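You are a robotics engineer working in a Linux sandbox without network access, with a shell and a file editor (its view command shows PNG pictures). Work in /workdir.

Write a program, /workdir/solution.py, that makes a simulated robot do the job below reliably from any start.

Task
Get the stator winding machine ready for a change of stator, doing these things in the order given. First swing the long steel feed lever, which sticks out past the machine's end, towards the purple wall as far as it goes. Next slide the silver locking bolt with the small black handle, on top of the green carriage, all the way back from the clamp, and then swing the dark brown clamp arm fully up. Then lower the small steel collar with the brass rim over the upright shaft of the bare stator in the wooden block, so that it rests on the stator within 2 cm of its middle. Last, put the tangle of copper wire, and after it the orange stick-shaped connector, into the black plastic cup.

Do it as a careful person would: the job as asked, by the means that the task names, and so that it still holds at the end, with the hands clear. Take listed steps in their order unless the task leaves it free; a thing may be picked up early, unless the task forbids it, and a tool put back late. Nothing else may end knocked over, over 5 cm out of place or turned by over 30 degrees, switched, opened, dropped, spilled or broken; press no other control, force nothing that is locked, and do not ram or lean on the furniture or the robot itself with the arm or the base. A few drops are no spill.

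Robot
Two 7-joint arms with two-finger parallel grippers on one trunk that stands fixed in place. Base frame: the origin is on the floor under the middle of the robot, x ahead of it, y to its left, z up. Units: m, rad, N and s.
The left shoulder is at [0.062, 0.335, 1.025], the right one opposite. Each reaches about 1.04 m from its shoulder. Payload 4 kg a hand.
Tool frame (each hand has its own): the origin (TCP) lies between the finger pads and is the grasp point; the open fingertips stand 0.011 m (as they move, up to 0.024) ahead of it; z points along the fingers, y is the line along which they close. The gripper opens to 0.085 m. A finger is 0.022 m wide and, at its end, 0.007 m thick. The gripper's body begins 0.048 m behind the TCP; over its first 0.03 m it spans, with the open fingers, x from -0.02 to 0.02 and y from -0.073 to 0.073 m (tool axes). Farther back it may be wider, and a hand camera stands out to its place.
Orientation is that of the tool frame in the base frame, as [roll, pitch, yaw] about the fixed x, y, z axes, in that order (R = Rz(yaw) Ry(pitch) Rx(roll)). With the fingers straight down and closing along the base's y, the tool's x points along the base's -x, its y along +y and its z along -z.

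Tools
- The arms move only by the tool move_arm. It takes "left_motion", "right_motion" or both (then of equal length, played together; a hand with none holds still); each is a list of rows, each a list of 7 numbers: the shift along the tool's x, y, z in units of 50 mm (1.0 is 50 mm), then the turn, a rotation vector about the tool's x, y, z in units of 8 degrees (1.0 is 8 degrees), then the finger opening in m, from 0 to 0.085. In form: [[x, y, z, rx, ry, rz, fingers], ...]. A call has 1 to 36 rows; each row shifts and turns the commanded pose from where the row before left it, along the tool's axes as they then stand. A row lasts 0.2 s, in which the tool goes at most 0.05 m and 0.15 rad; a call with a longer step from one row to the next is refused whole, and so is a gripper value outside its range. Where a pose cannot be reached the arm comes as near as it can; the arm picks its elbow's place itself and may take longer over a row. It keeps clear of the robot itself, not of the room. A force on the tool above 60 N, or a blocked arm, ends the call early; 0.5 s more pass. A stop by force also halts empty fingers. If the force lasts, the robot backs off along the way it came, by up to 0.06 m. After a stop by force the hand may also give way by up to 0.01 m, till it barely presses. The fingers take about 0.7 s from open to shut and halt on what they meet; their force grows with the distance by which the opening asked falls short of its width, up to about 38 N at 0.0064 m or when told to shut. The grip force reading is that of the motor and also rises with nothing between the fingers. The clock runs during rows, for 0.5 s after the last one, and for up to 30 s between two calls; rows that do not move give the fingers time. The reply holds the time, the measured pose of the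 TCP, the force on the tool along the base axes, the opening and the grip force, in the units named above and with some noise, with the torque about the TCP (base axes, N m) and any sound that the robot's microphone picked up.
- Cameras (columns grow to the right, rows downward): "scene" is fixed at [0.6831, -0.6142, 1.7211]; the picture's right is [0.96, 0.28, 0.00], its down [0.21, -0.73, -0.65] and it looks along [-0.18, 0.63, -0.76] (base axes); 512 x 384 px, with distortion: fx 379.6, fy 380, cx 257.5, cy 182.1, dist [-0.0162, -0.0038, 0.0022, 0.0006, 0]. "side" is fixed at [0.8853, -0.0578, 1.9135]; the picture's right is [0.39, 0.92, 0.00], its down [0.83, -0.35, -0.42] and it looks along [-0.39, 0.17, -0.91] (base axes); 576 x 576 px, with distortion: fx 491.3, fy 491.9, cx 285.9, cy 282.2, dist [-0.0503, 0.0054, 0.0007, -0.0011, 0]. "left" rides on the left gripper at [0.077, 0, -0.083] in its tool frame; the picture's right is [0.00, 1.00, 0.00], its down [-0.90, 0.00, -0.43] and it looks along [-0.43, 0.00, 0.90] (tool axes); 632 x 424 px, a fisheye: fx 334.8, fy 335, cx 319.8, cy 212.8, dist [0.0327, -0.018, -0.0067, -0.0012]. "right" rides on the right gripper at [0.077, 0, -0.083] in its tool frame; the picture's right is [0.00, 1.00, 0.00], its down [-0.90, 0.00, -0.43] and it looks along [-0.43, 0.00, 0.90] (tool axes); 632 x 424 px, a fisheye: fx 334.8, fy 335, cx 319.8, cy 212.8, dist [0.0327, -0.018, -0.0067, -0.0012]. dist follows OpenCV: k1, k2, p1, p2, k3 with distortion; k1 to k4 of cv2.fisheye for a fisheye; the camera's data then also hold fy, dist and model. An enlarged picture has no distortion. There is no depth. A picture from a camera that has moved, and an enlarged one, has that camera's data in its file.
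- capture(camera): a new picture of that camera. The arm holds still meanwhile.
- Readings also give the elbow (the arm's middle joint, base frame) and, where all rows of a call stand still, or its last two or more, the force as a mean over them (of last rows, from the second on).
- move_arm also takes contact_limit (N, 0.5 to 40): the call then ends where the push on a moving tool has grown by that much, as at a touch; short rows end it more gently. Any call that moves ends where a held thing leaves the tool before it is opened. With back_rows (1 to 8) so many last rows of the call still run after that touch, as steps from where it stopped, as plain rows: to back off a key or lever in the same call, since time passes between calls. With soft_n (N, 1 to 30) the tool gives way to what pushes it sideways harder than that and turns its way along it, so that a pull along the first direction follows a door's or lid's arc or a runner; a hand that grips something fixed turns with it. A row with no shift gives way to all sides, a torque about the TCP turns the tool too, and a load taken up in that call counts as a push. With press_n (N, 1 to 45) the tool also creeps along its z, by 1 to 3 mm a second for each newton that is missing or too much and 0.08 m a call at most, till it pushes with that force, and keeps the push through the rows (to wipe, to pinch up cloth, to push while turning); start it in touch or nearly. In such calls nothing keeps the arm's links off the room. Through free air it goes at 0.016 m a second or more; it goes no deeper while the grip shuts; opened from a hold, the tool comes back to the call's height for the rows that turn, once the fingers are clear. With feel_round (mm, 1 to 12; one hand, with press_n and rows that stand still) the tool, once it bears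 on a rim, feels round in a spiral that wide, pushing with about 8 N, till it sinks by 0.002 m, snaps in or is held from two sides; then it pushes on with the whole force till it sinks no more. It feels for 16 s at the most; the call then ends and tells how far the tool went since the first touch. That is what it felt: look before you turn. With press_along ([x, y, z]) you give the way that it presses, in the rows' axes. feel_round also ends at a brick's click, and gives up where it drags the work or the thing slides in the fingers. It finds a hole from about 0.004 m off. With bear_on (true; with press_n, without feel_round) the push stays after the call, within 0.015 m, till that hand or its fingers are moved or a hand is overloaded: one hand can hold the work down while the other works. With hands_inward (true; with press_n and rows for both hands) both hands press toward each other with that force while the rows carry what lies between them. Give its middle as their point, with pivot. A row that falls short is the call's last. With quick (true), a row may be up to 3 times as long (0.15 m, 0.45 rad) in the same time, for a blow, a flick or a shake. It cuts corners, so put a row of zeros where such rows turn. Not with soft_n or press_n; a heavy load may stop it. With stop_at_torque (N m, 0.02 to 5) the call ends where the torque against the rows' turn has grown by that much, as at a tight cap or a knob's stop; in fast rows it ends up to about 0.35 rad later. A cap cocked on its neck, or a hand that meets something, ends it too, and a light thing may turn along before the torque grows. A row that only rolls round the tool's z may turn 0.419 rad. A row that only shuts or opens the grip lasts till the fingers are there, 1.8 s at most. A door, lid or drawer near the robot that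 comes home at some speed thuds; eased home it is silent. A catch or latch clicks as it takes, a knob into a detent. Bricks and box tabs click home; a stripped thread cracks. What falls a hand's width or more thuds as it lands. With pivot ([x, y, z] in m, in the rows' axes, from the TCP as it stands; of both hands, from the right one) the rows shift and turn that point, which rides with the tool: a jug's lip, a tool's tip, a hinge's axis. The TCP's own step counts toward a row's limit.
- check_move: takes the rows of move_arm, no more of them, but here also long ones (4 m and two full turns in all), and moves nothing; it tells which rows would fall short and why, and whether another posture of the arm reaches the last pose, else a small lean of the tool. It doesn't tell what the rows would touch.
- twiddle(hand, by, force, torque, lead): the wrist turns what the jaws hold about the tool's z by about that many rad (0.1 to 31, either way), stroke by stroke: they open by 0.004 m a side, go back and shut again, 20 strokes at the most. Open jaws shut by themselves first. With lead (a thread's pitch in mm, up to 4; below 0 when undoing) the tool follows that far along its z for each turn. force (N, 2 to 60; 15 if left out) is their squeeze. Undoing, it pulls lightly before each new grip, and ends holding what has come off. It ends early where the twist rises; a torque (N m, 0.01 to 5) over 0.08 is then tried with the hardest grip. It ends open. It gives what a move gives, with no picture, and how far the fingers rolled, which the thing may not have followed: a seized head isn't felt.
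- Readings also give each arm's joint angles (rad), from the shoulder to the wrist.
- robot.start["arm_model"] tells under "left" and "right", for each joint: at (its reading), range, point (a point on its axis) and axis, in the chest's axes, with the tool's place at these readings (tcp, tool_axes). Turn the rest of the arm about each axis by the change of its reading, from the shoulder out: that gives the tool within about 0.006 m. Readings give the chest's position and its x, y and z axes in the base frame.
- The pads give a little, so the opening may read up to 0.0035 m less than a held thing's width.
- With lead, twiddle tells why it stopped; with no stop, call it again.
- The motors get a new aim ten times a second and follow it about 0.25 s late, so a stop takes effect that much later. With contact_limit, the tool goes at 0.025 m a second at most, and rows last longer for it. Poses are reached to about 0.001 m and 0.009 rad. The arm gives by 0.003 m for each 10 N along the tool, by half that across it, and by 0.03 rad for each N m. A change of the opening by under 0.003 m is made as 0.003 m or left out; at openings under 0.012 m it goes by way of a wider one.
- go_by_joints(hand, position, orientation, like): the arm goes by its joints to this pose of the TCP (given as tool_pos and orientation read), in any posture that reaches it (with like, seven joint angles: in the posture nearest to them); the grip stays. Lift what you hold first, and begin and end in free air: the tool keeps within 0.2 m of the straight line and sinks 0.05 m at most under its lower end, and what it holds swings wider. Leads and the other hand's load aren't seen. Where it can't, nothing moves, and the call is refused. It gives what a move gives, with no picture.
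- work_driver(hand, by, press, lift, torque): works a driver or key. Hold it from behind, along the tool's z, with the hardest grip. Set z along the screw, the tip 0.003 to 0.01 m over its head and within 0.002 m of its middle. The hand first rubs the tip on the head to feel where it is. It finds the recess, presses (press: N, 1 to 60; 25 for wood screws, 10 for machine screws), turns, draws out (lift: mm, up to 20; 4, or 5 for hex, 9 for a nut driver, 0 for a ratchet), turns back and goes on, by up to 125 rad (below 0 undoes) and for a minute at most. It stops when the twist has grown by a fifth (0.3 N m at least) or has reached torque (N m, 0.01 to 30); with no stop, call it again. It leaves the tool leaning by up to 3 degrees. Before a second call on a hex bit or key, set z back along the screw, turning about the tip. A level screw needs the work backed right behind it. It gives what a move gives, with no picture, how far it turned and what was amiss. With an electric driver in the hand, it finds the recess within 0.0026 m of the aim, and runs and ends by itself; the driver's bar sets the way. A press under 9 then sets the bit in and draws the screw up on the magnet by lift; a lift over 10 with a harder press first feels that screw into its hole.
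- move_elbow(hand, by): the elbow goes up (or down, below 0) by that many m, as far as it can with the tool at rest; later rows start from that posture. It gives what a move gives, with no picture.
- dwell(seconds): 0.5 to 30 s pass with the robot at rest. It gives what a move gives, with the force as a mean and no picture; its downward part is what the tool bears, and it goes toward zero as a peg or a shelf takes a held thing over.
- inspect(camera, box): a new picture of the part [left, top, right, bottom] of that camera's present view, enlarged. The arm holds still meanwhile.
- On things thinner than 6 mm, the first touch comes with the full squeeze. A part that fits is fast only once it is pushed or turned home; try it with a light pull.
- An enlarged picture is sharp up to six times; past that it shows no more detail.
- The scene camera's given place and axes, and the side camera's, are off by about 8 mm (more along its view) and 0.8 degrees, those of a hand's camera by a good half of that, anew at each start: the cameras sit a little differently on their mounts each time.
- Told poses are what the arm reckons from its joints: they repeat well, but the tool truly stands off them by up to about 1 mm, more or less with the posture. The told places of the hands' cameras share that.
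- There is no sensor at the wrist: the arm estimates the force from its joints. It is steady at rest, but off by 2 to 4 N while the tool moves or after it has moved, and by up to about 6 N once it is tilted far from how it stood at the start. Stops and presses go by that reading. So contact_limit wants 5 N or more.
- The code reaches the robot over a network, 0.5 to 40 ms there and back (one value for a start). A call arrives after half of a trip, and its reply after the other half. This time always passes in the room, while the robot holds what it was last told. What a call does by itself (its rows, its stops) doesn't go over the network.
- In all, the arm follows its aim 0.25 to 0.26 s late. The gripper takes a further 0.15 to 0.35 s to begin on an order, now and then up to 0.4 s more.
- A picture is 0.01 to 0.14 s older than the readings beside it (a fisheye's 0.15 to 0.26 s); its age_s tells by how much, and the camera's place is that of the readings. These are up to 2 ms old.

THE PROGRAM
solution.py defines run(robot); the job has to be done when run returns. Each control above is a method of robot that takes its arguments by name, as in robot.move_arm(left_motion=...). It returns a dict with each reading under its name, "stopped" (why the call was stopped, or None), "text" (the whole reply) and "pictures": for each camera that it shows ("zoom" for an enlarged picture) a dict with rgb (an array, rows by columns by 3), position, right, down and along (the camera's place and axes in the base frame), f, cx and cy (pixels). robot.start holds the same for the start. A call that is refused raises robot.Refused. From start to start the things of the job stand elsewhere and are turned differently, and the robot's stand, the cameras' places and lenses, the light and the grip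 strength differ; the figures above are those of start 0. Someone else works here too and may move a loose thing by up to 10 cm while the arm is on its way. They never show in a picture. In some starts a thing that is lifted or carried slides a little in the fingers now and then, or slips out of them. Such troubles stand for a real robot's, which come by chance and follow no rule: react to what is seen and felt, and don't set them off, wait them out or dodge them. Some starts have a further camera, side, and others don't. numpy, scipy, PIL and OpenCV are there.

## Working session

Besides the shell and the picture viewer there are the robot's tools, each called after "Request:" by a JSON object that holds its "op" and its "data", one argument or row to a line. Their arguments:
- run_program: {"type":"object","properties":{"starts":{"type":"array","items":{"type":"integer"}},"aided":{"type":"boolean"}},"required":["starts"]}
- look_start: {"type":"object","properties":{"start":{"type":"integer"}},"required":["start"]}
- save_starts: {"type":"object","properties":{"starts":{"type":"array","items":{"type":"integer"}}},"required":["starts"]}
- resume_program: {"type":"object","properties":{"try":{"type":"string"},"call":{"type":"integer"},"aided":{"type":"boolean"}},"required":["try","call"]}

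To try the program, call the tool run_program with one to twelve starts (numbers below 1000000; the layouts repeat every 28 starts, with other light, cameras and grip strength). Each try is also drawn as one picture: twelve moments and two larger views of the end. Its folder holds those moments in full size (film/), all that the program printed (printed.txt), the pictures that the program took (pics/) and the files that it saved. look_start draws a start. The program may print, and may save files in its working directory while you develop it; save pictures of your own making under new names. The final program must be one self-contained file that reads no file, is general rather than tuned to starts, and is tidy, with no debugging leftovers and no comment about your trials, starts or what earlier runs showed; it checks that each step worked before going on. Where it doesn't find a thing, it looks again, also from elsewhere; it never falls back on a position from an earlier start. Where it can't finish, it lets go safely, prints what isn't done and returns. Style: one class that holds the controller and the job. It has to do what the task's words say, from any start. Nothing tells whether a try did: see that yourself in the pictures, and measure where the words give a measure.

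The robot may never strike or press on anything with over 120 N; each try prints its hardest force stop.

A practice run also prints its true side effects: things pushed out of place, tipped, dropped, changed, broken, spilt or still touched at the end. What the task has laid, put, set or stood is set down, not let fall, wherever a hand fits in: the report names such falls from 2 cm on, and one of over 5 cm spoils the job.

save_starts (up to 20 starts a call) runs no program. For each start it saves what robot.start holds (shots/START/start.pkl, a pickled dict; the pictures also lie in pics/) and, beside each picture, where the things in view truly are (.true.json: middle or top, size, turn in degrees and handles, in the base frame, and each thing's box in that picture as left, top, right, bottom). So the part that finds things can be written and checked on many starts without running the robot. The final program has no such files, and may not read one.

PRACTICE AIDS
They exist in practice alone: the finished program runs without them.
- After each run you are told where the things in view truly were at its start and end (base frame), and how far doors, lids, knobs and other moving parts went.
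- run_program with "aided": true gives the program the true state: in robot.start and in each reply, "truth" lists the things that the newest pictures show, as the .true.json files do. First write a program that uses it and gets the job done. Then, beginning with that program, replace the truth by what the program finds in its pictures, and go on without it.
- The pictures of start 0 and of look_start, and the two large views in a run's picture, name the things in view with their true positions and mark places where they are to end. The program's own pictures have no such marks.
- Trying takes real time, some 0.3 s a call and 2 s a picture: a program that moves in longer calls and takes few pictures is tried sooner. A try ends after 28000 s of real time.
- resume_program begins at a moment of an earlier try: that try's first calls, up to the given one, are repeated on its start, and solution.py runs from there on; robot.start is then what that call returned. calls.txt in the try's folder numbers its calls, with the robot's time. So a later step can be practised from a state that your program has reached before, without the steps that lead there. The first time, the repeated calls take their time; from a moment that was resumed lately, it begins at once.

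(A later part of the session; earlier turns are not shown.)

```bash
cd /workdir; cat p_job.py p_init.py
```

```text
    # ----- The machine's handles -----

    def operate(self, name, work):
        """Work a moving part of the machine until it is seen at its far stop."""
        part = PARTS[name]
        for attempt in range(6):
            self.get_ready(part.hand)
            work(attempt)
            self.look_at_part(name)
            if getattr(self.machine, name) > part.stop - part.slack:
                setattr(self.machine, name, part.stop)
                return
        raise RuntimeError(f"the {name} doesn't go to its stop")

    def straddle(self, hand, name, pose, back, width):
        """Put the fingers round a handle, coming from some way back; tells whether they feel it."""
        if not self.travel(hand, shifted(pose, back), (name,)):
            return False
        self.fingers(hand, width + 0.024)
        return self.move(hand, [pose], contact_limit=12) and abs(self.fingers(hand, 0) - width) < 0.004

    def leave(self, hand, opening, back):
        """Open the fingers and draw the hand back."""
        self.fingers(hand, opening)
        self.aim[hand] = self.measured(hand)
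        self.move(hand, [shifted(self.aim[hand], back)])

    def push_handle(self, hand, name, way, back, width, limit):
        """Push a handle, which lies loosely between the fingers, along a way to its stop."""
        if self.straddle(hand, name, way[0], back, width):
            self.fingers(hand, width + 0.005)
            self.move(hand, way[1:], pushing=True, contact_limit=limit)
            setattr(self.machine, name, PARTS[name].stop)
        self.leave(hand, width + 0.028, back)

    def swing_lever(self, attempt):
        angles = np.linspace(self.machine.lever, LEVER_OUT + 0.05, 16)
        way = pose_of(self.to_base(LEVER_GRIP * level(angles) + (LEVER_HEIGHT + 0.008) * UP),
                      self.machine.axes @ leaning(angles - np.pi, 0.0))
        self.push_handle("right", "lever", way, 0.07 * UP, LEVER_WIDTH, min(20 + 6 * attempt, 38))

    def slide_bolt(self, attempt):
        views = self.look_at_part("bolt")
        self.fit_machine(views, bed_shape() + lever_shape(self.machine.lever) + bolt_shape(self.machine.bolt)
                         + clamp_shape(self.machine.clamp), 0)
        axes = self.machine.axes @ leaning(-np.pi / 2, 0.96)
        slides = np.array([self.machine.bolt, BOLT_TRAVEL + 0.012])
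        way = pose_of(self.to_base(BOLT_PEG + [0, 0.011, 0.013] - slides[:, None] * [1, 0, 0]), axes)
        self.push_handle("left", "bolt", way, -0.055 * axes[:, 2], 0.01, min(20 + 6 * attempt, 38))

    def raise_clamp(self, attempt):
        """Swing the clamp up by its peg. Its catch can be too stiff for the stretched arm: then a short flick frees it."""
        caught = self.machine.clamp < CLAMP_DOWN + 0.15
        angles = np.linspace(CLAMP_DOWN if caught else self.machine.clamp, CLAMP_UP + 0.18, 24)
        rolls = np.maximum(angles - CLAMP_CATCH, CLAMP_DOWN) - np.pi / 2
        axes = self.machine.axes @ turn(rolls[:, None] * [0, -1, 0]) @ leaning(-np.pi / 2, np.pi / 2)
        bulge = 1 + np.interp(angles - CLAMP_DOWN, (0, CLAMP_CATCH, 2 * CLAMP_CATCH), (0, 0.06, 0))
        way = pose_of(self.to_base(CLAMP_HINGE + bulge[:, None] * (clamp_peg(angles) - CLAMP_HINGE)), axes)
        aloof, back = self.to_base([0.22, 0.33, 0.33]), 0.06 * self.machine.axes[:, 1]
        self.travel("left", pose_of(aloof, self.machine.axes @ leaning(-np.pi / 2, 0.96)))
        self.change_posture("left", pose_of(aloof, axes[0]), ELBOW_OUT)
        if caught and attempt:
            if self.straddle("left", "clamp", way[0], back, PEG_WIDTH):
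                self.fingers("left", 0.036)
                low, high = (pose_of(way[0, :3] + self.machine.axes @ [-0.15 * rise, 0, rise],
                                     self.machine.axes @ turn([0, -CLAMP_DOWN, 0])
                                     @ leaning(-np.pi / 2, np.pi / 2 + 1.5 * rise, -np.pi / 2))
                             for rise in (-0.01, min(0.05 + 0.01 * attempt, 0.08)))
                self.move("left", [low])
                self.move("left", [high], step=0.12, quick=True)
            self.leave("left", 0.04, back)
        else:
            self.push_handle("left", "clamp", way, back, PEG_WIDTH, 38)
        self.move("left", [pose_of(aloof, axes_of(self.aim["left"]))])
        self.change_posture("left", self.rest_pose("left"), ELBOW_UP)

    # ----- The loose things -----

    def watch(self, name, plan):
        """Look from a plan's way whether the thing is still in place, and set the way right by a little."""
        thing, view = self.things[name], self.snap(plan.hand)
        planned = thing.place
        if (plan.act == "push" or self.grip[plan.hand] < 0.015 or unit(view.place - planned)[2] < 0.55
                or not self.in_sight(view.place[None], self.body_of(name)[:, :3]).all()):
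            return True
        found_again = np.linalg.norm(planned - self.lost_at.get(name, np.inf)) < 0.004
        if not self.confirm(view, name):
            if found_again:
                self.things[name] = thing
            return found_again
        change = self.things[name].place - planned
        way = shifted(plan.way, change)
        if (np.linalg.norm(change) > 0.005
                or self.clearance(way, plan.opening, (name,)).min() < min(plan.gap, 0.002) - 0.002):
            return False
        plan.way = way
        return True

    def grasp(self, name, plan):
        """Shut the fingers on a thing; if they don't feel it they open again."""
        width = self.fingers(plan.hand, 0)
        if 0.6 * BODIES[self.things[name].kind].width < width < plan.opening - 0.003:
            self.held = self.hold_on(name, plan.hand, self.measured(plan.hand), width)
            self.held.way = plan.way
        else:
            self.fingers(plan.hand, plan.opening)

    def slide(self, plan):
        """Pinch a thing or bear on it, draw it over the bed and let go."""
        hand = plan.hand
        if not plan.opening:
            self.move(hand, [shifted(self.aim[hand], -0.006 * UP)], contact_limit=6)
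            self.move(hand, [shifted(self.aim[hand], -0.0015 * UP)], pushing=True)
        start = self.aim[hand]
        if not plan.opening or self.fingers(hand, 0) > 0.002:
            self.move(hand, [shifted(start, plan.pull)], step=0.004, contact_limit=15)
        self.fingers(hand, plan.opening)
        plan.way = shifted(plan.way, (self.aim[hand] - start)[:3])

    def take(self, name):
        """Try once to take a thing, or to move it to where it can be taken; tells whether it is in the hand."""
        for _ in range(3):
            self.whereabouts(name)
            plan = self.plan_take(name)
            if plan:
                break
            self.forget(name)
        else:
            raise RuntimeError(f"neither hand gets at the {name}")
        hand = plan.hand
        self.get_ready(hand)
        self.fingers(hand, max(plan.opening + 0.004, 0.028))
        self.shunned.append(plan.way[-5])
        if not (self.travel(hand, plan.way[-1], (name,)) and self.watch(name, plan)):
            return False
        self.fingers(hand, plan.opening)
        if self.move(hand, plan.way[-2:-4:-1], contact_limit=10) and self.watch(name, plan):
            self.move(hand, plan.way[-4::-1], contact_limit=10)
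            arrived = np.linalg.norm(self.aim[hand][:3] - plan.way[0, :3]) < 0.6 * KINDS[self.things[name].kind].middle
            if arrived and plan.act == "lift":
                self.grasp(name, plan)
            elif arrived and plan.act == "slide":
                self.slide(plan)
            self.forget(name)
            self.lost_at[name] = self.lost_at[name] + arrived * plan.pull
        self.back_out(hand, plan.way)
        return bool(self.held) and self.holding()

    def holding(self):
        """Whether the thing is still in the hand; if it isn't, the hand opens and the thing counts as lost there."""
        hand = self.held.hand
        self.state = self.robot.dwell(seconds=0.5)
        if self.state[f"{hand}_opening"] > 0.5 * self.held.width:
            return True
        self.lost_at[self.held.name], self.held = self.measured(hand)[:3], None
        self.fingers(hand, 0.05)
        return False

    def let_go(self, opening, way):
        """Open the hand that holds a thing, note the thing as lying there, and go along a way."""
        held, pose = self.held, self.measured(self.held.hand)
        self.fingers(held.hand, opening)
        self.held = None
        self.things[held.name] = SimpleNamespace(kind=held.kind, place=pose[:3] + axes_of(pose) @ held.centre, heading=pose[5])
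        self.move(held.hand, way)

    def put_back(self):
        """Set the held thing down where it was taken or, if there is no way there, right under the hand."""
        held, way = self.held, self.held.way
        if not self.travel(held.hand, way[-1]):
            pose = self.aim[held.hand]
            way = shifted(pose, np.outer([way[0, 2] - pose[2], 0], UP))
        self.move(held.hand, way[-2::-1], contact_limit=8)
        self.let_go(held.width + 0.011, way[1:])
        self.forget(held.name)

    def sight_shaft(self, poses):
        """From two poses by the shaft, measure the shaft's top and the collar in the hand.
        Returns the pose that sets the collar on the shaft's top, or None if that isn't seen."""
        held, expected = self.held, self.things["stator"].place + SHAFT_TOP * UP
        views = [self.snap(held.hand) for pose in poses if self.travel(held.hand, pose)]
        if len(views) < 2:
            return None
        top, quality = self.fit_rings(views, shaft_shape(), expected, [0.001] * 3)
        if quality < 0.35:
            self.forget("stator")
            return None
        seeming = (top[2] - expected[2]) * UP
        offsets = [self.fit_rings([view], held_collar_shape(), view.tool[:3] + axes_of(view.tool) @ held.centre + seeming,
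                                  [0.001, 0.001, 0])[0] - view.tool[:3] for view in views]
        return np.append(top + COLLAR_HEIGHT / 2 * UP - np.mean(offsets, 0), views[0].tool[3:])

    def thread_collar(self, onto):
        """Tap the collar on the shaft's top, at the likeliest places first, until it passes over it."""
        hand, hover = self.held.hand, 0.006
        spots = grid(*[np.arange(-0.004, 0.0041, 0.0002)] * 2, (0,))
        fits = np.linalg.norm(spots[:, None] - spots, axis=-1) < COLLAR_PLAY
        chance = (1 + ((spots - 0.0004 * level(onto[5])) ** 2).sum(1) / 0.0008 ** 2) ** -2
        for _ in range(40):
            aim = shifted(onto, spots[np.argmax(fits @ chance)])
            self.move(hand, [shifted(aim, hover * UP)] * 2)
            self.move(hand, [shifted(aim, -0.016 * UP)], step=0.003, contact_limit=7)
            miss = self.measured(hand)[:3] - onto[:3]
            if self.state[f"{hand}_opening"] < 0.5 * self.held.width or miss[2] < -0.011:
                return self.holding()
            chance[np.linalg.norm((spots - miss)[:, :2], axis=1) < COLLAR_PLAY] *= 0.25
            hover = miss[2] + 0.005
            self.move(hand, [shifted(self.aim[hand], 0.005 * UP)])
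        return False

    def seat_collar(self):
        """Try once to bring the held collar down the shaft; tells whether it was left resting there."""
        hand, depth = self.held.hand, SHAFT_TOP - HUB_TOP
        plan = self.plan_seat(self.held)
        onto = self.sight_shaft(plan.way[-2:]) if plan else None
        if not self.holding() or onto is None:
            return False
        self.move(hand, [shifted(onto, 0.02 * UP)])
        if self.thread_collar(onto):
            for limit in (8, 14, 20):
                self.move(hand, [shifted(self.aim[hand], (onto[2] - depth - 0.008 - self.aim[hand][2]) * UP)],
                          contact_limit=limit)
                if self.aim[hand][2] < onto[2] - depth + 0.012:
                    self.let_go(0.045, [shifted(self.aim[hand], (depth + 0.02) * UP)])
                    return True
        self.move(hand, [shifted(self.aim[hand], (onto[2] + 0.02 - self.aim[hand][2]) * UP)], step=0.015)
        return False

    def collar_is_on(self):
        """Whether the collar is seen round the foot of the shaft."""
        seat = self.things["stator"].place + (HUB_TOP + COLLAR_HEIGHT / 2) * UP
        for hand in HANDS:
            views = self.look(hand, seat + 0.01 * UP, 2, (0.2, 0.24))
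            if self.fit_rings(views, collar_shape("brown"), seat, [0.001, 0.001, 0])[1] > 0.15:
                return True
        return False

    def stand_collar(self):
        """Stand the collar, which was picked up from its side, on the bed."""
        plan = self.plan_drop(self.held)
        if plan:
            self.held.way = np.vstack([shifted(plan.way[0], -0.02 * UP), plan.way])
        self.put_back()

    def fit_collar(self):
        self.shunned = []
        for _ in range(14):
            self.whereabouts("stator")
            if not self.take("collar"):
                continue
            if self.held.kind == "fallen collar":
                self.stand_collar()
                continue
            self.seat_collar()
            if self.held:
                self.put_back()
            elif self.collar_is_on():
                return
            self.things.pop("collar", None)
        raise RuntimeError("the collar doesn't go onto the shaft")

    def lay_in_cup(self):
        """Try once to lay the held thing in the cup, and look where it then is."""
        hand, name = self.held.hand, self.held.name
        for _ in range(4):
            if "cup" not in self.things and not self.find([self.snap(hand)], "cup", (0.0,)):
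                break
            cup = self.things["cup"].place
            plan = self.plan_drop(self.held)
            arrived = plan and self.travel(hand, plan.way[-1])
            if not self.holding():
                return
            if arrived and self.confirm(self.snap(hand), "cup") and np.linalg.norm(self.things["cup"].place - cup) < 0.003:
                way = shifted(plan.way, self.things["cup"].place - cup)
                self.move(hand, way[-2::-1], contact_limit=8)
                if not self.holding():
                    self.move(hand, way[1:])
                    return
                if self.aim[hand][2] < way[0, 2] + 0.015:
                    self.let_go(plan.opening, way[1:])
                    self.forget(name)
                    self.find(self.look(hand, cup + 0.015 * UP, 2, (0.2, 0.24)), name, IN_CUP)
                    return
                self.move(hand, way[-1:])
        self.put_back()

    def put_in_cup(self, name):
        self.shunned = []
        for _ in range(20):
            self.whereabouts("cup")
            if self.in_cup(self.whereabouts(name).place):
                return
            if self.take(name):
                self.lay_in_cup()
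        raise RuntimeError(f"the {name} doesn't get into the cup")

    # ----- The job -----

    def run(self):
        steps = [("find the machine", self.survey),
                 ("swing the feed lever", lambda: self.operate("lever", self.swing_lever)),
                 ("slide the locking bolt back", lambda: self.operate("bolt", self.slide_bolt)),
                 ("swing the clamp arm up", lambda: self.operate("clamp", self.raise_clamp)),
                 ("find the loose things", lambda: self.take_stock(THINGS)),
                 ("lower the collar onto the stator", self.fit_collar),
                 ("put the wire in the cup", lambda: self.put_in_cup("wire")),
                 ("put the connector in the cup", lambda: self.put_in_cup("connector"))]
        try:
            while steps:
                steps[0][1]()
                del steps[0]
        except (RuntimeError, self.robot.Refused) as trouble:
            print(f"Stopped: {trouble}. Not done: {'; '.join(words for words, _ in steps)}.")
            if self.held:
                self.put_back()
        for hand in HANDS:
            self.rest(hand)


class StatorChange:
    """The robot's controller and the job."""

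    def __init__(self, robot):
        self.robot = robot
        self.state = robot.start
        self.arms = {hand: self.read_arm(hand) for hand in HANDS}
        self.aim = {hand: self.measured(hand) for hand in HANDS}
        self.grip = dict.fromkeys(HANDS, FULL_OPEN)
        self.mount = {hand: np.zeros(6) for hand in HANDS}
        self.albums = {hand: ([], []) for hand in HANDS}
        self.survey_views = []
        self.machine = SimpleNamespace(origin=None, axes=None, lever=LEVER_IN, bolt=0.0, clamp=CLAMP_DOWN)
        self.things = {}
        self.first_seen = {}
        self.lost_at = {}
        self.shunned = []
        self.held = None

    def read_arm(self, hand):
        model = self.state["arm_model"][hand]
        joints = np.array(model["point"])
        upper, fore, wrist = np.linalg.norm(np.diff([*joints[1::2], model["tcp"]], axis=0), axis=1)
        return SimpleNamespace(shoulder=joints[1] + self.state["chest position"], upper=upper, fore=fore,
                               wrist=wrist, bend_limit=model["range"][5][1])
```

```bash
cd /workdir; cat p_find.py p_move.py
```

```text
    # ----- Finding -----

    def set_machine(self, x, y, heading):
        self.machine.origin, self.machine.axes = np.array([x, y, BED_HEIGHT]), turn(heading * UP)

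    def guess_machine(self, views):
        """Place the machine roughly, by its green outline; tells how much of the green that explains."""
        pixels = grid(np.arange(10, 630, 14), np.arange(10, 420, 14))
        votes = np.hstack([likeness(tints_at(view, pixels[None])[0], "green") - 0.4 for view in views])
        rays = np.vstack([sight_lines(view, pixels) @ view.axes.T for view in views])
        eyes = np.repeat([view.place for view in views], len(pixels), 0)
        eyes, rays, votes = (array[np.isfinite(votes)][::-(-len(views) // 2)] for array in (eyes, rays, votes))
        body = np.array([(BED[0][0], 1.2), BED[1], (-BED_HEIGHT, 0.0)]).T

        def score(options, _=None):
            axes = turn(options[:, 2:] * UP)
            starts = (eyes - (options * [1, 1, 0] + BED_HEIGHT * UP)[:, None]) @ axes
            cuts = (body[:, None, None] - starts) / (rays @ axes)
            return (np.maximum(cuts.min(0).max(-1), 0) < cuts.max(0).min(-1)) @ votes

        options = grid(np.arange(0.3, 1.1, 0.15), np.arange(-0.6, 0.7, 0.15), np.radians(np.arange(-90, 91, 15)))
        options = np.array([climb(score, start, (0.08, 0.08, 0.15), range(5))
                            for start in options[np.argsort(-score(options))[:4]]])
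        self.set_machine(*options[np.argmax(score(options))])
        return score(options).max() / (np.maximum(votes, 0).sum() + 50)

    def fit_machine(self, views, shape, span):
        """Place the machine so that a shape (machine frame) fits the views; tells how well it does."""
        def score(options, reach):
            return showing(views, shape, options * [1, 1, 0] + BED_HEIGHT * UP,
                           turn(options[:, 2:] * UP), reach).mean(0)

        steps = np.array([0.008, 0.008, 0.025])
        options = [*self.machine.origin[:2], bearing(self.machine.axes[:, 0])] + grid(*[range(-span, span + 1)] * 3) * steps
        best = climb(score, options[np.argmax(score(options, 10))], steps / 2, (6, 3, 2, 1.2, 1.2))
        self.set_machine(*best)
        return score(best[None], 1.2)[0]

    def calibrate(self, hand, views):
        """Add views to those that tell how a hand's camera sits, place them all anew, and return the new ones."""
        album, pairs = self.albums[hand]
        for view in views:
            pairs += [(other, view, *matches(other, view)) for other in album
                      if np.linalg.norm(other.place - view.place) > 0.02]
            album.append(view)
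        self.mount[hand] = fit_mount(album, pairs)
        return views

    def survey(self):
        """Find the machine, calibrate the hand cameras on it, and find what lies on it."""
        overview = [view for hand in HANDS for view in self.calibrate(hand, [self.view_in(self.state, hand)])]
        for heading in (None, 0.0, 0.6, -0.6):
            for hand in HANDS if heading is not None else ():
                self.move(hand, [pose_of(self.arms[hand].shoulder + [0.35, 0, 0.3], leaning(heading, 0.6))])
                overview.append(self.snap(hand))
            if self.guess_machine(overview) < 0.35:
                continue
            for hand in HANDS:
                self.change_posture(hand, self.rest_pose(hand), ELBOW_UP) or self.rest(hand)
            for hand, spot in zip(HANDS, ((0.14, 0.16, 0.04), (-0.02, 0.07, 0.1))):
                self.survey_views += self.calibrate(hand, self.look(hand, self.to_base(spot), 5))
            if self.fit_machine(self.survey_views, bed_shape() + lever_shape(LEVER_IN), 3) > 0.25:
                break
            self.rest("right")
        else:
            raise RuntimeError("the machine can't be made out")
        self.machine.lever = self.read_part(self.survey_views, "lever")[0]
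        self.take_stock(THINGS[:2])

    def take_stock(self, names):
        """Place the machine and some loose things by the survey's views, as the cameras are now known to sit."""
        self.fit_machine(self.survey_views, bed_shape() + lever_shape(self.read_part(self.survey_views, "lever")[0]), 1)
        for name in names:
            self.find(self.survey_views, name, (0.0,))
        for name in THINGS[:2]:
            self.whereabouts(name)

    def read_part(self, views, name):
        """The setting at which a moving part of the machine shows best, and how well it shows."""
        part = PARTS[name]
        scores = [showing(views, part.shape_at(setting), self.machine.origin[None], self.machine.axes[None], 3).mean()
                  for setting in part.settings]
        return part.settings[np.argmax(scores)], max(scores)

    def look_at_part(self, name):
        """Look how a moving part of the machine stands, and return the pictures."""
        part, views = PARTS[name], []
        for distances in ((0.22, 0.26), (0.3, 0.34), (0.18, 0.2)):
            views += self.calibrate(part.hand, self.look(part.hand, self.to_base(part.spot), 2, distances))
            setting, quality = self.read_part(views, name)
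            if quality > 0.22:
                break
        setattr(self.machine, name, setting)
        return views

    def fit_thing(self, views, kind, near, span):
        """The best fit of a kind of loose thing within some span of a place, at the height of that place."""
        known = KINDS[kind]
        clear = list(itertools.compress(views, self.in_sight(np.array([view.place for view in views]), near[None])[:, 0]))
        views = clear if len(clear) > 1 else views

        def score(options, reach, shape=known.shape):
            return better_half(showing(views, shape, options[:, :3], turn(options[:, 3:] * UP), reach))

        step = 0.002 + 0.1 * known.size
        offsets = np.arange(-(span // step), span // step + 1) * step
        options = grid(near[0] + offsets, near[1] + offsets, near[2:], known.headings)
        coarse = step * views[0].focal[0] / np.mean([np.linalg.norm(view.place - near) for view in views]) + 2
        steps = np.array([step / 2, step / 2, 0, 0.12 * (len(known.headings) > 1)])
        best = climb(score, options[np.argmax(score(options, coarse))], steps, (0.7 * coarse, 3, 2, 2))
        options = best + known.turns[:, None] * [0, 0, 0, 1]
        heading = options[np.argmax(score(options, 2, known.detail)), 3] if known.detail else best[3]
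        return SimpleNamespace(kind=kind, place=best[:3], heading=heading,
                               quality=score(best[None], 0.5 * coarse)[0] / known.enough)

    def paint_spots(self, views, kind, support, count):
        """Places over the bed, at the level of a support, where the views agree on a thing's paint."""
        known, step = KINDS[kind], 0.003
        u, v = np.meshgrid(*[np.arange(low - 0.02, high + 0.02, step) for low, high in BED])
        points = self.to_base(np.stack([u, v, np.full_like(u, support + known.paint_height)], -1))
        paints = np.nan_to_num([likeness(tints_at(view, project(view, points)), known.paint) for view in views])
        paint = (paints.mean(0) + better_half(paints)) / 2
        blobs = ndimage.gaussian_filter(paint, known.size / step) - ndimage.gaussian_filter(paint, 2 * known.size / step)
        peaks = blobs == ndimage.maximum_filter(blobs, 5)
        return points[peaks][np.argsort(-blobs[peaks])[:count]] + (known.middle - known.paint_height) * UP

    def find(self, views, name, supports):
        """Find a loose thing anywhere over the bed, at the level of one of some supports; tells whether it did."""
        for kind in filter(lambda kind: kind.endswith(name), KINDS):
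            fits = [self.fit_thing(views, kind, spot, 0.8 * KINDS[kind].size) for support in supports
                    for spot in self.paint_spots(views, kind, support, 8 if name in BODIES else 3)]
            fits = [fit for fit in fits if self.convinces(name, fit)]
            if fits:
                self.things[name] = max(fits, key=lambda fit: fit.quality)
                return True
        return False

    def convinces(self, name, fit):
        """Whether a fit is good enough, something would bear the thing there, and nothing else be there."""
        if name not in BODIES:
            return fit.quality > 1
        if self.in_cup(fit.place):
            return fit.quality > 0.8
        others = [thing.place for other, thing in self.things.items() if other != name and other in BODIES]
        room, drop = self.free_space(fit.place - np.outer([0, KINDS[fit.kind].middle], UP), (name,))
        half_hidden = (name == "connector" and fit.place[2] < BED_HEIGHT + 0.01
                       and np.linalg.norm((fit.place - self.lost_at.get(name, np.inf))[:2]) < 0.12)
        return (fit.quality > (0.6 if half_hidden else 1) and room > -0.003 and drop < 0.006
                and all(np.linalg.norm(fit.place - other) > 0.024 for other in others))

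    def in_cup(self, place):
        cup = self.things.get("cup")
        return bool(cup and np.linalg.norm((place - cup.place)[:2]) < CUP_FOOT_RADIUS
                    and place[2] < cup.place[2] + CUP_HEIGHT)

    def search(self, views, name):
        """Find a loose thing in views, on the bed or else on something; tells whether it did."""
        return self.find(views, name, (0.0,)) or name in BODIES and self.find(views, name, OFF_THE_BED)

    def whereabouts(self, name):
        """A loose thing's place and heading. If they aren't known it is looked for, first where it last was,
        and a small thing is then looked at closely."""
        rounds = [(self.to_base(spot), 0.09) for spot in ((0.17, 0.17, 0.02), (-0.03, 0.09, 0.02), (0.2, -0.03, 0.02))]
        if name in self.lost_at:
            rounds[:0] = [(self.lost_at[name] * [1, 1, 0] + (BED_HEIGHT + 0.012) * UP, spread) for spread in (0.09, 0.015)]
        views = []
        for (spot, spread), hand in itertools.product(rounds, HANDS):
            if name not in self.things:
                views = views[-4:] + self.look(hand, spot, 4, (0.25, 0.32), spread)
                if self.search(views, name) and name in BODIES:
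                    self.search(self.look(hand, self.things.pop(name).place, 3, (0.2, 0.25), spread=0.015) + views, name)
        if name not in self.things:
            raise RuntimeError(f"the {name} can't be found")
        self.first_seen.setdefault(name, self.things[name].place)
        return self.things[name]

    def forget(self, name):
        self.lost_at[name] = self.things.pop(name).place

    def confirm(self, view, name):
        """Bring a loose thing's place up to date from one picture, or forget it if it isn't there."""
        fit = self.fit_thing([view], self.things[name].kind, self.things[name].place, 0.012)
        flipped = name in BODIES and np.cos(fit.heading - self.things[name].heading) < 0
        if fit.quality < 0.75 or flipped and fit.kind == "fallen collar":
            self.forget(name)
            return False
        fit.heading += flipped * np.pi
        self.things[name] = fit
        return True

    def fit_rings(self, views, shape, near, steps):
        """The place near another at which a small round shape fits views best, and how well it does."""
        def score(options, reach):
            return showing(views, shape, options, np.tile(np.eye(3), (len(options), 1, 1)), reach).mean(0)

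        options = near + grid(*[range(-4, 5) if step else (0,) for step in steps]) * [0.0015, 0.0015, 0.003]
        best = climb(score, options[np.argmax(score(options, 5))], steps, (3, 2, 1.2, 1.2))
        return best, score(best[None], 2)[0]

    # ----- Moving -----

    def measured(self, hand):
        axes = Rotation.from_euler("xyz", self.state[f"{hand}_orientation"]).as_matrix()
        pose = pose_of(np.array(self.state[f"{hand}_tool_pos"]), axes)
        out = bearing(pose[:3] - self.arms[hand].shoulder)
        pose[5] = out + wrap(pose[5] - out)
        return pose

    def move(self, hand, stops, step=0.035, pushing=False, **options):
        """Take a hand through poses, and tell whether nothing stopped it. With pushing, the next
        move starts from the pose asked for and not from the one reached."""
        path = between([self.aim[hand], *stops], step, 0.44 if options.get("quick") else 0.1)
        axes = axes_of(path)
        shifts = np.einsum("ni,nij->nj", np.diff(path[:, :3], axis=0), axes[:-1])
        turns = Rotation.from_matrix(np.swapaxes(axes[:-1], 1, 2) @ axes[1:]).as_rotvec()
        rows = np.column_stack([shifts / ROW_SHIFT, turns / ROW_TURN, np.full(len(shifts), self.grip[hand])])
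        for part in np.array_split(rows, -(-len(rows) // MOST_ROWS)):
            self.state = self.robot.move_arm(**{f"{hand}_motion": part.tolist()}, **options)
            if self.state["stopped"]:
                break
        reached = self.measured(hand)
        arrived = not self.state["stopped"] and (pushing or np.linalg.norm((reached - path[-1]) * POSE_WEIGHTS) < 0.008)
        self.aim[hand] = path[-1] if pushing and arrived else reached
        return arrived

    def change_posture(self, hand, goal, posture):
        """Take a hand to a pose by its joints, with the arm as near to a posture as may be.
        The hand swings wide in that, so it is done only from high over the bed."""
        if self.aim[hand][2] < BED_HEIGHT + 0.27:
            return False
        try:
            self.state = self.robot.go_by_joints(
                hand=hand, position=goal[:3].tolist(), like=posture,
                orientation=Rotation.from_matrix(axes_of(goal)).as_euler("xyz").tolist())
        except self.robot.Refused:
            return False
        self.aim[hand] = self.measured(hand)
        return not self.state["stopped"]

    def fingers(self, hand, opening):
        """Set the fingers and tell the opening that they come to."""
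        self.grip[hand] = float(np.clip(opening, 0, FULL_OPEN))
        self.state = self.robot.move_arm(**{f"{hand}_motion": [[0] * 6 + [self.grip[hand]]] * 3})
        return self.state[f"{hand}_opening"]

    def bulk(self, hand):
        """A hand's opening, and its load as balls."""
        return (self.held.width, self.held.balls) if self.held and self.held.hand == hand else (self.grip[hand], None)

    def travel(self, hand, goal, spare=()):
        """Take a hand to a pose through free air."""
        opening, load = self.bulk(hand)
        stops = self.route(hand, goal, opening, spare, load)
        return stops is not None and self.move(hand, stops, step=0.035 if load is None else 0.025)

    def back_out(self, hand, way):
        """Take a hand from somewhere on a way to its last pose."""
        gaps = [rod_distance(self.aim[hand][:3], *leg, 0) for leg in zip(way[:, :3], way[1:, :3])]
        self.move(hand, way[np.argmin(gaps) + 1:], step=0.015)

    def rest_pose(self, hand):
        """A pose high up and as far to the side as the room allows."""
        shoulder = self.arms[hand].shoulder
        outward = np.sign(shoulder[1]) * np.radians(np.arange(20, -21, -5))
        poses = pose_of(shoulder + 0.45 * level(outward) + 0.18 * UP, leaning(outward, 0.15))
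        return poses[np.argmax(np.minimum(self.clearance(poses, FULL_OPEN), 0.07))]

    def wound_up(self, hand):
        """Whether an arm's wrist has come near to its limits, or has gone over to its other side."""
        twist, bend, roll = self.state[f"{hand}_joint angles"][4:]
        return abs(twist) > 2.2 or bend < 0.1 or abs(roll) > 2.9

    def rest(self, hand):
        """Take a hand out of the way, and give its arm the usual posture."""
        goal = self.rest_pose(hand)
        if np.linalg.norm(self.aim[hand][:3] - goal[:3]) > 0.01:
            self.travel(hand, goal)
        if self.wound_up(hand):
            self.change_posture(hand, goal, ELBOW_UP)

    def get_ready(self, hand):
        """Take the other hand out of this one's way, and unwind this one."""
        self.rest(HANDS[1 - HANDS.index(hand)])
        if self.wound_up(hand):
            self.rest(hand)

    # ----- Looking -----

    def view_in(self, reply, hand):
        view = view_of(reply["pictures"][hand], self.measured(hand), self.state[f"{hand}_opening"])
        seat_view(view, self.mount[hand])
        return view

    def snap(self, hand):
        """A settled picture from a hand's camera."""
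        self.state = self.robot.dwell(seconds=0.5)
        return self.view_in(self.robot.capture(camera=hand), hand)

    def vantages(self, hand, target, count, distances, spread):
        """Well spread poses from which a hand's camera has a clear sight of a point or, with a spread,
        of all the places that far around it."""
        out = bearing(target - self.arms[hand].shoulder)
        swing, tilts = (75, (10, 30, 50, 65, 80)) if spread else (45, (10, 25, 40, 55))
        heading, tilt, spin, distance = grid(out + np.radians(np.arange(-swing, swing + 1, 15)), np.radians(tilts),
                                             np.radians([-50, 0, 50]), distances).T
        axes = leaning(heading, tilt, spin)
        poses = pose_of(target - distance[:, None] * (axes @ CLEAR_SIGHT) - axes @ CAMERA_PLACE, axes)
        poses = poses[self.reach(hand, poses) > 0.01]
        poses = poses[self.clearance(poses, self.grip[hand]) > 0.03]
        if not len(poses):
            return []
        cameras = poses[:, :3] + axes_of(poses) @ CAMERA_PLACE
        places = target + spread * grid(np.linspace(-1, 1, 7), np.linspace(-1, 1, 7), (0,)) if spread else target[None]
        sights = self.in_sight(cameras, places)
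        marks = np.column_stack([unit(cameras - target), 0.5 * poses[:, 5]])
        cost = 2 * np.linalg.norm(cameras - target, axis=1)
        wanted = 1.0 * (self.edge_margin(places) > 0)
        liking, chosen = -np.linalg.norm(marks - marks.mean(0), axis=1), []
        while len(chosen) < count:
            news = sights @ wanted
            chosen.append(np.argmax(liking - cost + 2 * news / (news.max() + 1e-9)))
            wanted[sights[chosen[-1]]] *= 0.3
            cost[chosen[-1]] = np.inf
            liking = np.linalg.norm(marks[:, None] - marks[chosen], axis=-1).min(1)
        return min(itertools.permutations(poses[np.unique(chosen)]),
                   key=lambda way: np.linalg.norm(np.diff([self.aim[hand], *way], axis=0) * POSE_WEIGHTS, axis=1).sum())

    def look(self, hand, target, count, distances=(0.3, 0.36, 0.42), spread=0.0):
        """Pictures of a point from several sides."""
        self.get_ready(hand)
        poses = self.vantages(hand, target, count, distances, spread)
        return [self.snap(hand) for pose in poses if self.travel(hand, pose)] or [self.snap(hand)]
```

```bash
cd /workdir; cat p_see.py
```

```text
def view_of(picture, tool, opening):
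    """A hand camera's picture with the camera's data, and the hand's pose and opening."""
    told = Rotation.from_matrix(np.array([picture[key] for key in ("right", "down", "along")]).T).as_matrix()
    return SimpleNamespace(rgb=picture["rgb"], told_axes=told, told_place=np.array(picture["position"]),
                           focal=np.array([picture["f"], picture["fy"]]), dist=np.array(picture["dist"]),
                           centre=np.array([picture["cx"], picture["cy"]]), tool=tool, opening=opening,
                           features=None, tints=None)


def seat_view(view, mount):
    """Place a view's camera, which sits on its mount with this shift and turn."""
    view.place = view.told_place + view.told_axes @ mount[:3]
    view.axes = view.told_axes @ turn(mount[3:])


def project(view, points):
    """The pixels at which a fisheye view shows points."""
    local = (points - view.place) @ view.axes
    out = np.hypot(local[..., :1], local[..., 1:2]) + 1e-9
    angle = np.minimum(np.arctan2(out, local[..., 2:]), 1.3)
    return local[..., :2] / out * angle * np.polyval([*view.dist[::-1], 1], angle ** 2) * view.focal + view.centre


def sight_lines(view, pixels):
    """The directions (camera frame) in which a fisheye view sees pixels."""
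    flat = (pixels - view.centre) / view.focal
    out = angle = np.linalg.norm(flat, axis=-1, keepdims=True)
    for _ in range(6):
        angle = out / np.polyval([*view.dist[::-1], 1], angle ** 2)
    return np.concatenate([unit(flat) * np.sin(angle), np.cos(angle)], -1)


def features_of(view):
    """A view's small SIFT features, as sight lines and descriptors."""
    if view.features is None:
        keys, marks = cv2.SIFT_create(1500, contrastThreshold=0.012).detectAndCompute(
            cv2.cvtColor(view.rgb, cv2.COLOR_RGB2GRAY), None)
        small = [k for k, key in enumerate(keys) if key.size < 10]
        pixels = np.array([keys[k].pt for k in small]).reshape(-1, 2) - 0.25
        marks = marks[small] if small else np.zeros((0, 128))
        view.features = sight_lines(view, pixels), np.sqrt(marks / marks.sum(1, keepdims=True))
    return view.features


def matches(first, second):
    """Pairs of sight lines along which two views see the same spots."""
    (lines, marks), (other_lines, other_marks) = features_of(first), features_of(second)
    if min(len(lines), len(other_lines)) < 2:
        return lines[:0], lines[:0]
    likeness = marks @ other_marks.T
    planes = unit(np.cross(second.place - first.place, lines @ first.axes.T))
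    likeness[np.abs(planes @ second.axes @ other_lines.T) > 0.05] = 0
    partner = likeness.argmax(1)
    runner_up, best = np.partition(likeness, -2, axis=1)[:, -2:].T
    good = (likeness.argmax(0)[partner] == np.arange(len(lines))) & (best > 0.88) & (1 - best < 0.64 * (1 - runner_up))
    return lines[good], other_lines[partner[good]]


def fit_mount(views, pairs):
    """Seat a camera's views with the shift and turn on its mount that make pairs of them agree, and return those."""
    def misses(mount):
        for view in views:
            seat_view(view, mount)
        errors = [np.zeros(0)]
        for first, second, lines, other_lines in pairs:
            base, rays, other_rays = second.place - first.place, lines @ first.axes.T, other_lines @ second.axes.T
            planes, other_planes = np.cross(base, rays), np.cross(base, other_rays)
            errors.append((planes * other_rays).sum(1) / np.sqrt((planes ** 2 + other_planes ** 2).sum(1)))
        return np.concatenate(errors)

    mount = np.zeros(6)
    for scale in np.geomspace(0.012, 0.0018, 12):
        errors = misses(mount)
        slopes = np.array([(misses(mount + 1e-5 * step) - errors) / 1e-5 for step in np.eye(6)])
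        weighted = slopes / (1 + (errors / scale) ** 2) / 0.003 ** 2
        mount -= np.linalg.solve(weighted @ slopes.T + np.diag(MOUNT_SPREAD ** -2),
                                 weighted @ errors + mount / MOUNT_SPREAD ** 2)
    misses(mount)
    return mount


def balanced_tints(rgb):
    """Two hues and the brightness (all logarithmic) of a picture, balanced on the machine's green."""
    shades = np.log(cv2.GaussianBlur(rgb.astype(np.float32), (0, 0), 0.6) + 8)
    tints = np.dstack([shades[..., :2] - shades[..., 1:], shades.max(2)])
    green = tints[tints[..., 1] - tints[..., 0] > 0.35]
    if len(green) > 5000:
        tints += MACHINE_GREEN - np.median(green, 0)
    return tints


def tints_at(view, pixels):
    """A view's tints at pixels; NaN where the hand is in the way."""
    if view.tints is None:
        view.tints = balanced_tints(view.rgb)
        balls = hand_balls(view.opening, 3)
        balls = balls[(balls[:, 2] > -0.085) & (balls[:, 3] < 0.022)]
        middles = view.tool[:3] + balls[:, :3] @ axes_of(view.tool).T
        sizes = view.focal[0] * (balls[:, 3] + 0.001) / np.linalg.norm(middles - view.place, axis=1)
        for pixel, size in zip(project(view, middles), sizes):
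            cv2.circle(view.tints, np.round(pixel).astype(int).tolist(), int(size) + 1, (np.nan,) * 3, -1)
    return cv2.remap(view.tints, pixels.astype(np.float32), None, cv2.INTER_LINEAR, borderValue=(np.nan,) * 3)


def likeness(tints, paint):
    """How much tints look like a paint, from 0 to 1."""
    middle, spread = np.array(PAINTS[paint], np.float32)
    return 1 / (1 + (((tints - middle) / spread) ** 2).sum(-1) ** 2)


def stroke(corners, count, tube=0.0):
    """Samples of an outline through corners: place, direction and the radius of a tube round it.
    Seen from the camera, the inside lies to the left."""
    corners = np.asarray(corners, float)
    spans = np.diff(corners, axis=0)
    places = corners[:-1, None] + ((np.arange(count) + 0.5) / count)[:, None] * spans[:, None]
    return np.column_stack([places.reshape(-1, 3), np.repeat(unit(spans), count, 0), np.full(len(spans) * count, tube)])


def rod(start, end, radius, count=8):
    return stroke([start, end, start], count, radius)


def ring(middle, radius, count=24, tube=0.0):
    """Samples of a level circle; with a radius below zero its inside and outside change places."""
    angles = np.arange(count) * 2 * np.pi / count
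    return np.column_stack([middle + radius * level(angles), level(angles + np.pi / 2), np.full(count, tube)])


def oval(length, width, height):
    return stroke(level(np.linspace(0, 2 * np.pi, 25)) * [length / 2, width / 2, 0] + height * UP, 1)


def slab(length, width, height, count, tube=0.0):
    """Samples of a level rectangle about the origin."""
    return stroke(np.array([[1, 1, 1], [-1, 1, 1], [-1, -1, 1], [1, -1, 1], [1, 1, 1]]) * [length / 2, width / 2, height],
                  count, tube)


def placed(shape, place, axes=np.eye(3)):
    """A shape, which is a list of strokes with their paints, turned and then shifted."""
    return [(inside, outside, np.column_stack([samples[:, :3] @ axes.T + place, samples[:, 3:6] @ axes.T, samples[:, 6]]))
            for inside, outside, samples in shape]


def contrasts(view, shape, places, axes, reach):
    """How well each sample of a shape stands out in a view, for several places and turns of it.
    The picture is probed up to reach pixels to both sides of the outline."""
    samples = np.vstack([part[2] for part in shape])
    turned = np.swapaxes(axes, 1, 2)
    middles = places[:, None] + samples[:, :3] @ turned
    sights = middles - view.place
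    outward = unit(np.cross(sights, samples[:, 3:6] @ turned))
    pixels = 1.2 + (reach - 1.2) * (np.arange(len(samples)) * 0.618 % 1)
    aside = np.linalg.norm(sights, axis=-1) / view.focal[0] * pixels
    tube = samples[:, 6]
    inner, outer = (tints_at(view, project(view, middles + offset[..., None] * outward))
                    for offset in (np.where(tube > 0, np.maximum(tube - aside, 0), -aside), tube + aside))
    ends = np.cumsum([len(part[2]) for part in shape])[:-1]
    values = []
    for (inside, outside, _), within, without in zip(shape, np.split(inner, ends, 1), np.split(outer, ends, 1)):
        if inside:
            values.append(likeness(within, inside) - likeness(without, inside))
        elif outside:
            values.append(likeness(without, outside) - likeness(within, outside))
        else:
            step = np.linalg.norm((within - without) * [2, 2, 1], axis=-1)
            values.append(step / (step + 0.35))
    return np.hstack(values)


def showing(views, shape, places, axes, reach):
    """How well each view shows a shape, for several places and turns of it."""
    values = np.array([contrasts(view, shape, places, axes, reach) for view in views])
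    return np.nansum(values, -1) / np.maximum(np.isfinite(values).sum(-1), 0.7 * values.shape[-1])


def better_half(values):
    """The mean over the better half of the views (two at least), as a thing may be hidden in the others."""
    return np.sort(values, 0)[-max(2, len(values) // 2):].mean(0)


def climb(score, start, steps, reaches):
    """Better a few numbers by a pattern search, with shorter steps as the probes' reach shrinks."""
    moves = grid(*[(0, -1, 1) if step else (0,) for step in steps]) * steps
    moves = moves[np.count_nonzero(moves, 1) <= 2]
    best = np.array(start, float)
    for stage, reach in enumerate(reaches):
        for _ in range(6):
            options = best + moves / 2 ** stage
            choice = np.argmax(score(options, reach))
            best = options[choice]
            if choice == 0:
                break
    return best


def lever_shape(angle):
    plate = np.column_stack([LEVER_PLATE, np.full(5, 0.0835)])
    bar = np.outer([0.09, 0.29], level(LEVER_IN)) + LEVER_HEIGHT * UP
    return placed([(None, "green", np.vstack([stroke(plate[:3], 10), stroke(plate[3:], 10)])),
                   ("brown", None, np.vstack([ring([0, 0, 0.086], 0.0135, 16), ring([0.0355, 0.066, 0.086], 0.0085, 12)])),
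                   (None, None, rod(*bar, 0.0105, 16))], 0, turn((angle - LEVER_IN) * UP))


def bed_shape():
    """The parts of the machine that don't move."""
    (front, _), (back, side) = BED
    screws = ((0.2408, 0.133, 0.024), (0.3305, 0.133, 0.024), (0.2405, 0.017, 0.024), (0.1085, 0.075, 0.08))
    return [("green", None, stroke([(0.4, side, 0), (front, side, 0), (front, back, 0)], 10)),
            (None, "green", np.vstack([rod((0.137, 0.075, 0.057), (0.165, 0.075, 0.057), 0.01, 6),
                                       rod((0.245, 0.2265, 0.033), (0.372, 0.2265, 0.033), 0.0042, 12),
                                       ring([0.32, 0.254, 0.011], 0.009, 10),
                                       *[ring(screw, 0.0033, 10) for screw in screws]]))]


def bolt_shape(slide):
    peg = BOLT_PEG - [slide, 0, 0]
    return [(None, None, np.vstack([rod(peg - 0.017 * UP, peg + 0.006 * UP, 0.005),
                                    rod(peg + [0, 0, -0.024], peg + [0.08, 0, -0.024], 0.0055)])),
            ("black", None, rod(peg - 0.017 * UP, peg + 0.006 * UP, 0.0045))]


def clamp_shape(angle):
    knob = clamp_peg(angle)
    peg = rod(knob - [0, 0.028, 0], knob + [0, 0.009, 0], 0.0055)
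    hinge = np.array([CLAMP_HINGE[0], 0.1085, CLAMP_HINGE[2]])
    return [(None, None, peg), ("black", None, peg), (None, "green", rod(hinge, hinge + knob - CLAMP_HINGE, 0.005))]


def collar_shape(outside):
    top, rim = (COLLAR_HEIGHT / 2 - 0.0004) * UP, (RIM_HEIGHT - COLLAR_HEIGHT / 2) * UP
    return [("brass", None, ring(rim, RIM_RADIUS, 32)), (None, outside, ring(rim, RIM_RADIUS + 0.0003, 32)),
            ("steel", None, np.vstack([ring(top, 0.0122, 32), ring(top, -0.008, 32)]))]


def fallen_body_shape():
    top = (COLLAR_HEIGHT - RIM_HEIGHT / 2) * UP
    outline = np.vstack([rod(0.01 * UP, top, COLLAR_RADIUS, 6), ring(top, COLLAR_RADIUS, 8)])
    return placed([(None, None, outline), (None, "green", outline)], 0, turn([0, FALLEN_TILT, 0]))


def fallen_collar_shape():
    rim = np.vstack([ring(0 * UP, radius, 20, 0.0032) for radius in (0.0135, -0.0135)])
    return placed([("brass", None, rim)], 0, turn([0, FALLEN_TILT, 0])) + fallen_body_shape()[:1]


def held_collar_shape():
    shape = collar_shape("brown")
    return shape + [(None, None, shape[-1][2])]


def shaft_shape():
    return [(None, None, np.vstack([ring(0 * UP, SHAFT_RADIUS), ring(0 * UP, 0.004)]))]


def stator_shape():
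    liners = (STATOR_FACE + 0.002) * UP
    return [("brown", None, ring(STATOR_FACE * UP, STATOR_RADIUS, 40)),
            ("white", None, np.vstack([ring(liners, 0.0538, 37), ring(liners, -0.0348, 37)])),
            *placed(shaft_shape(), SHAFT_TOP * UP)]


def stand_shape():
    edges = np.vstack([slab(*STAND_SIZE, 10), slab(*STAND_SIZE[:2], 0, 6)])
    return [(None, None, edges), (None, "green", edges)]


def cup_shape():
    rim = ring(CUP_HEIGHT * UP, CUP_RADIUS + 0.0007, 36)
    return [("black", None, rim), (None, "green", rim)]


def wire_shape():
    inner, outer = oval(0.0244, 0.0164, 0.002), oval(0.0296, 0.019, 0.0015)
    return placed([("copper", None, np.vstack([inner, outer])), (None, None, outer)], 0, turn(-0.4 * UP))


def connector_shape():
    ends = [stroke([[x, -y, 0], [x, y, 0]], 4) for x, y in ((0.0275, 0.005), (-0.0275, -0.005))]
    return [("orange", None, np.vstack([rod([-0.026, 0, 0], [0.026, 0, 0], 0.006, 12), *ends]))]


def tip_shape():
    tip = rod([-0.037, 0, 0], [-0.029, 0, 0], 0.0035, 6)
    return [("black", None, tip), (None, None, tip)]


def kind(shape, paint, paint_height, size, enough, middle=0.0, headings=(0,), detail=None, turns=(0,)):
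    """What is known of a loose thing: its outline, its paint and how high and how large that shows, the
    least fit that convinces, the height of its middle, the headings to try, and a detail that settles them."""
    return SimpleNamespace(shape=shape, paint=paint, paint_height=paint_height, size=size, enough=enough,
                           middle=middle, headings=np.radians(headings), detail=detail, turns=np.radians(turns))


KINDS = {
    "stator": kind(stator_shape(), "brown", STATOR_FACE, 0.04, 0.3, detail=stand_shape(), turns=range(180)),
    "cup": kind(cup_shape(), "black", 0.03, 0.025, 0.3),
    "collar": kind(collar_shape("green"), "brass", RIM_HEIGHT, 0.011, 0.35, COLLAR_HEIGHT / 2),
    "fallen collar": kind(fallen_collar_shape(), "brass", RIM_RADIUS, 0.012, 0.36, RIM_RADIUS,
                          range(0, 360, 15), fallen_body_shape(), (0, 180)),
    "connector": kind(connector_shape(), "orange", CONNECTOR_RADIUS, 0.009, 0.48, CONNECTOR_RADIUS,
                      range(0, 180, 15), tip_shape(), (0, 180)),
    "wire": kind(wire_shape(), "copper", 0.007, 0.007, 0.44, WIRE_SIZE[2] / 2, range(0, 180, 20)),
}

# The machine's moving parts: the hand that works each, where to look, its outline, its settings and its far stop.
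PARTS = {
    "lever": SimpleNamespace(hand="right", spot=(-0.05, 0.02, 0.1), shape_at=lever_shape,
                             settings=np.radians(np.arange(140, 216, 0.5)), stop=LEVER_OUT, slack=0.03),
    "bolt": SimpleNamespace(hand="left", spot=(0.25, 0.12, 0.2), shape_at=bolt_shape,
                            settings=np.arange(-0.003, 0.06, 0.001), stop=BOLT_TRAVEL, slack=0.004),
    "clamp": SimpleNamespace(hand="left", spot=(0.28, 0.13, 0.21), shape_at=clamp_shape,
                             settings=np.radians(np.arange(4, 131, 1.5)), stop=CLAMP_UP, slack=0.11),
}
```

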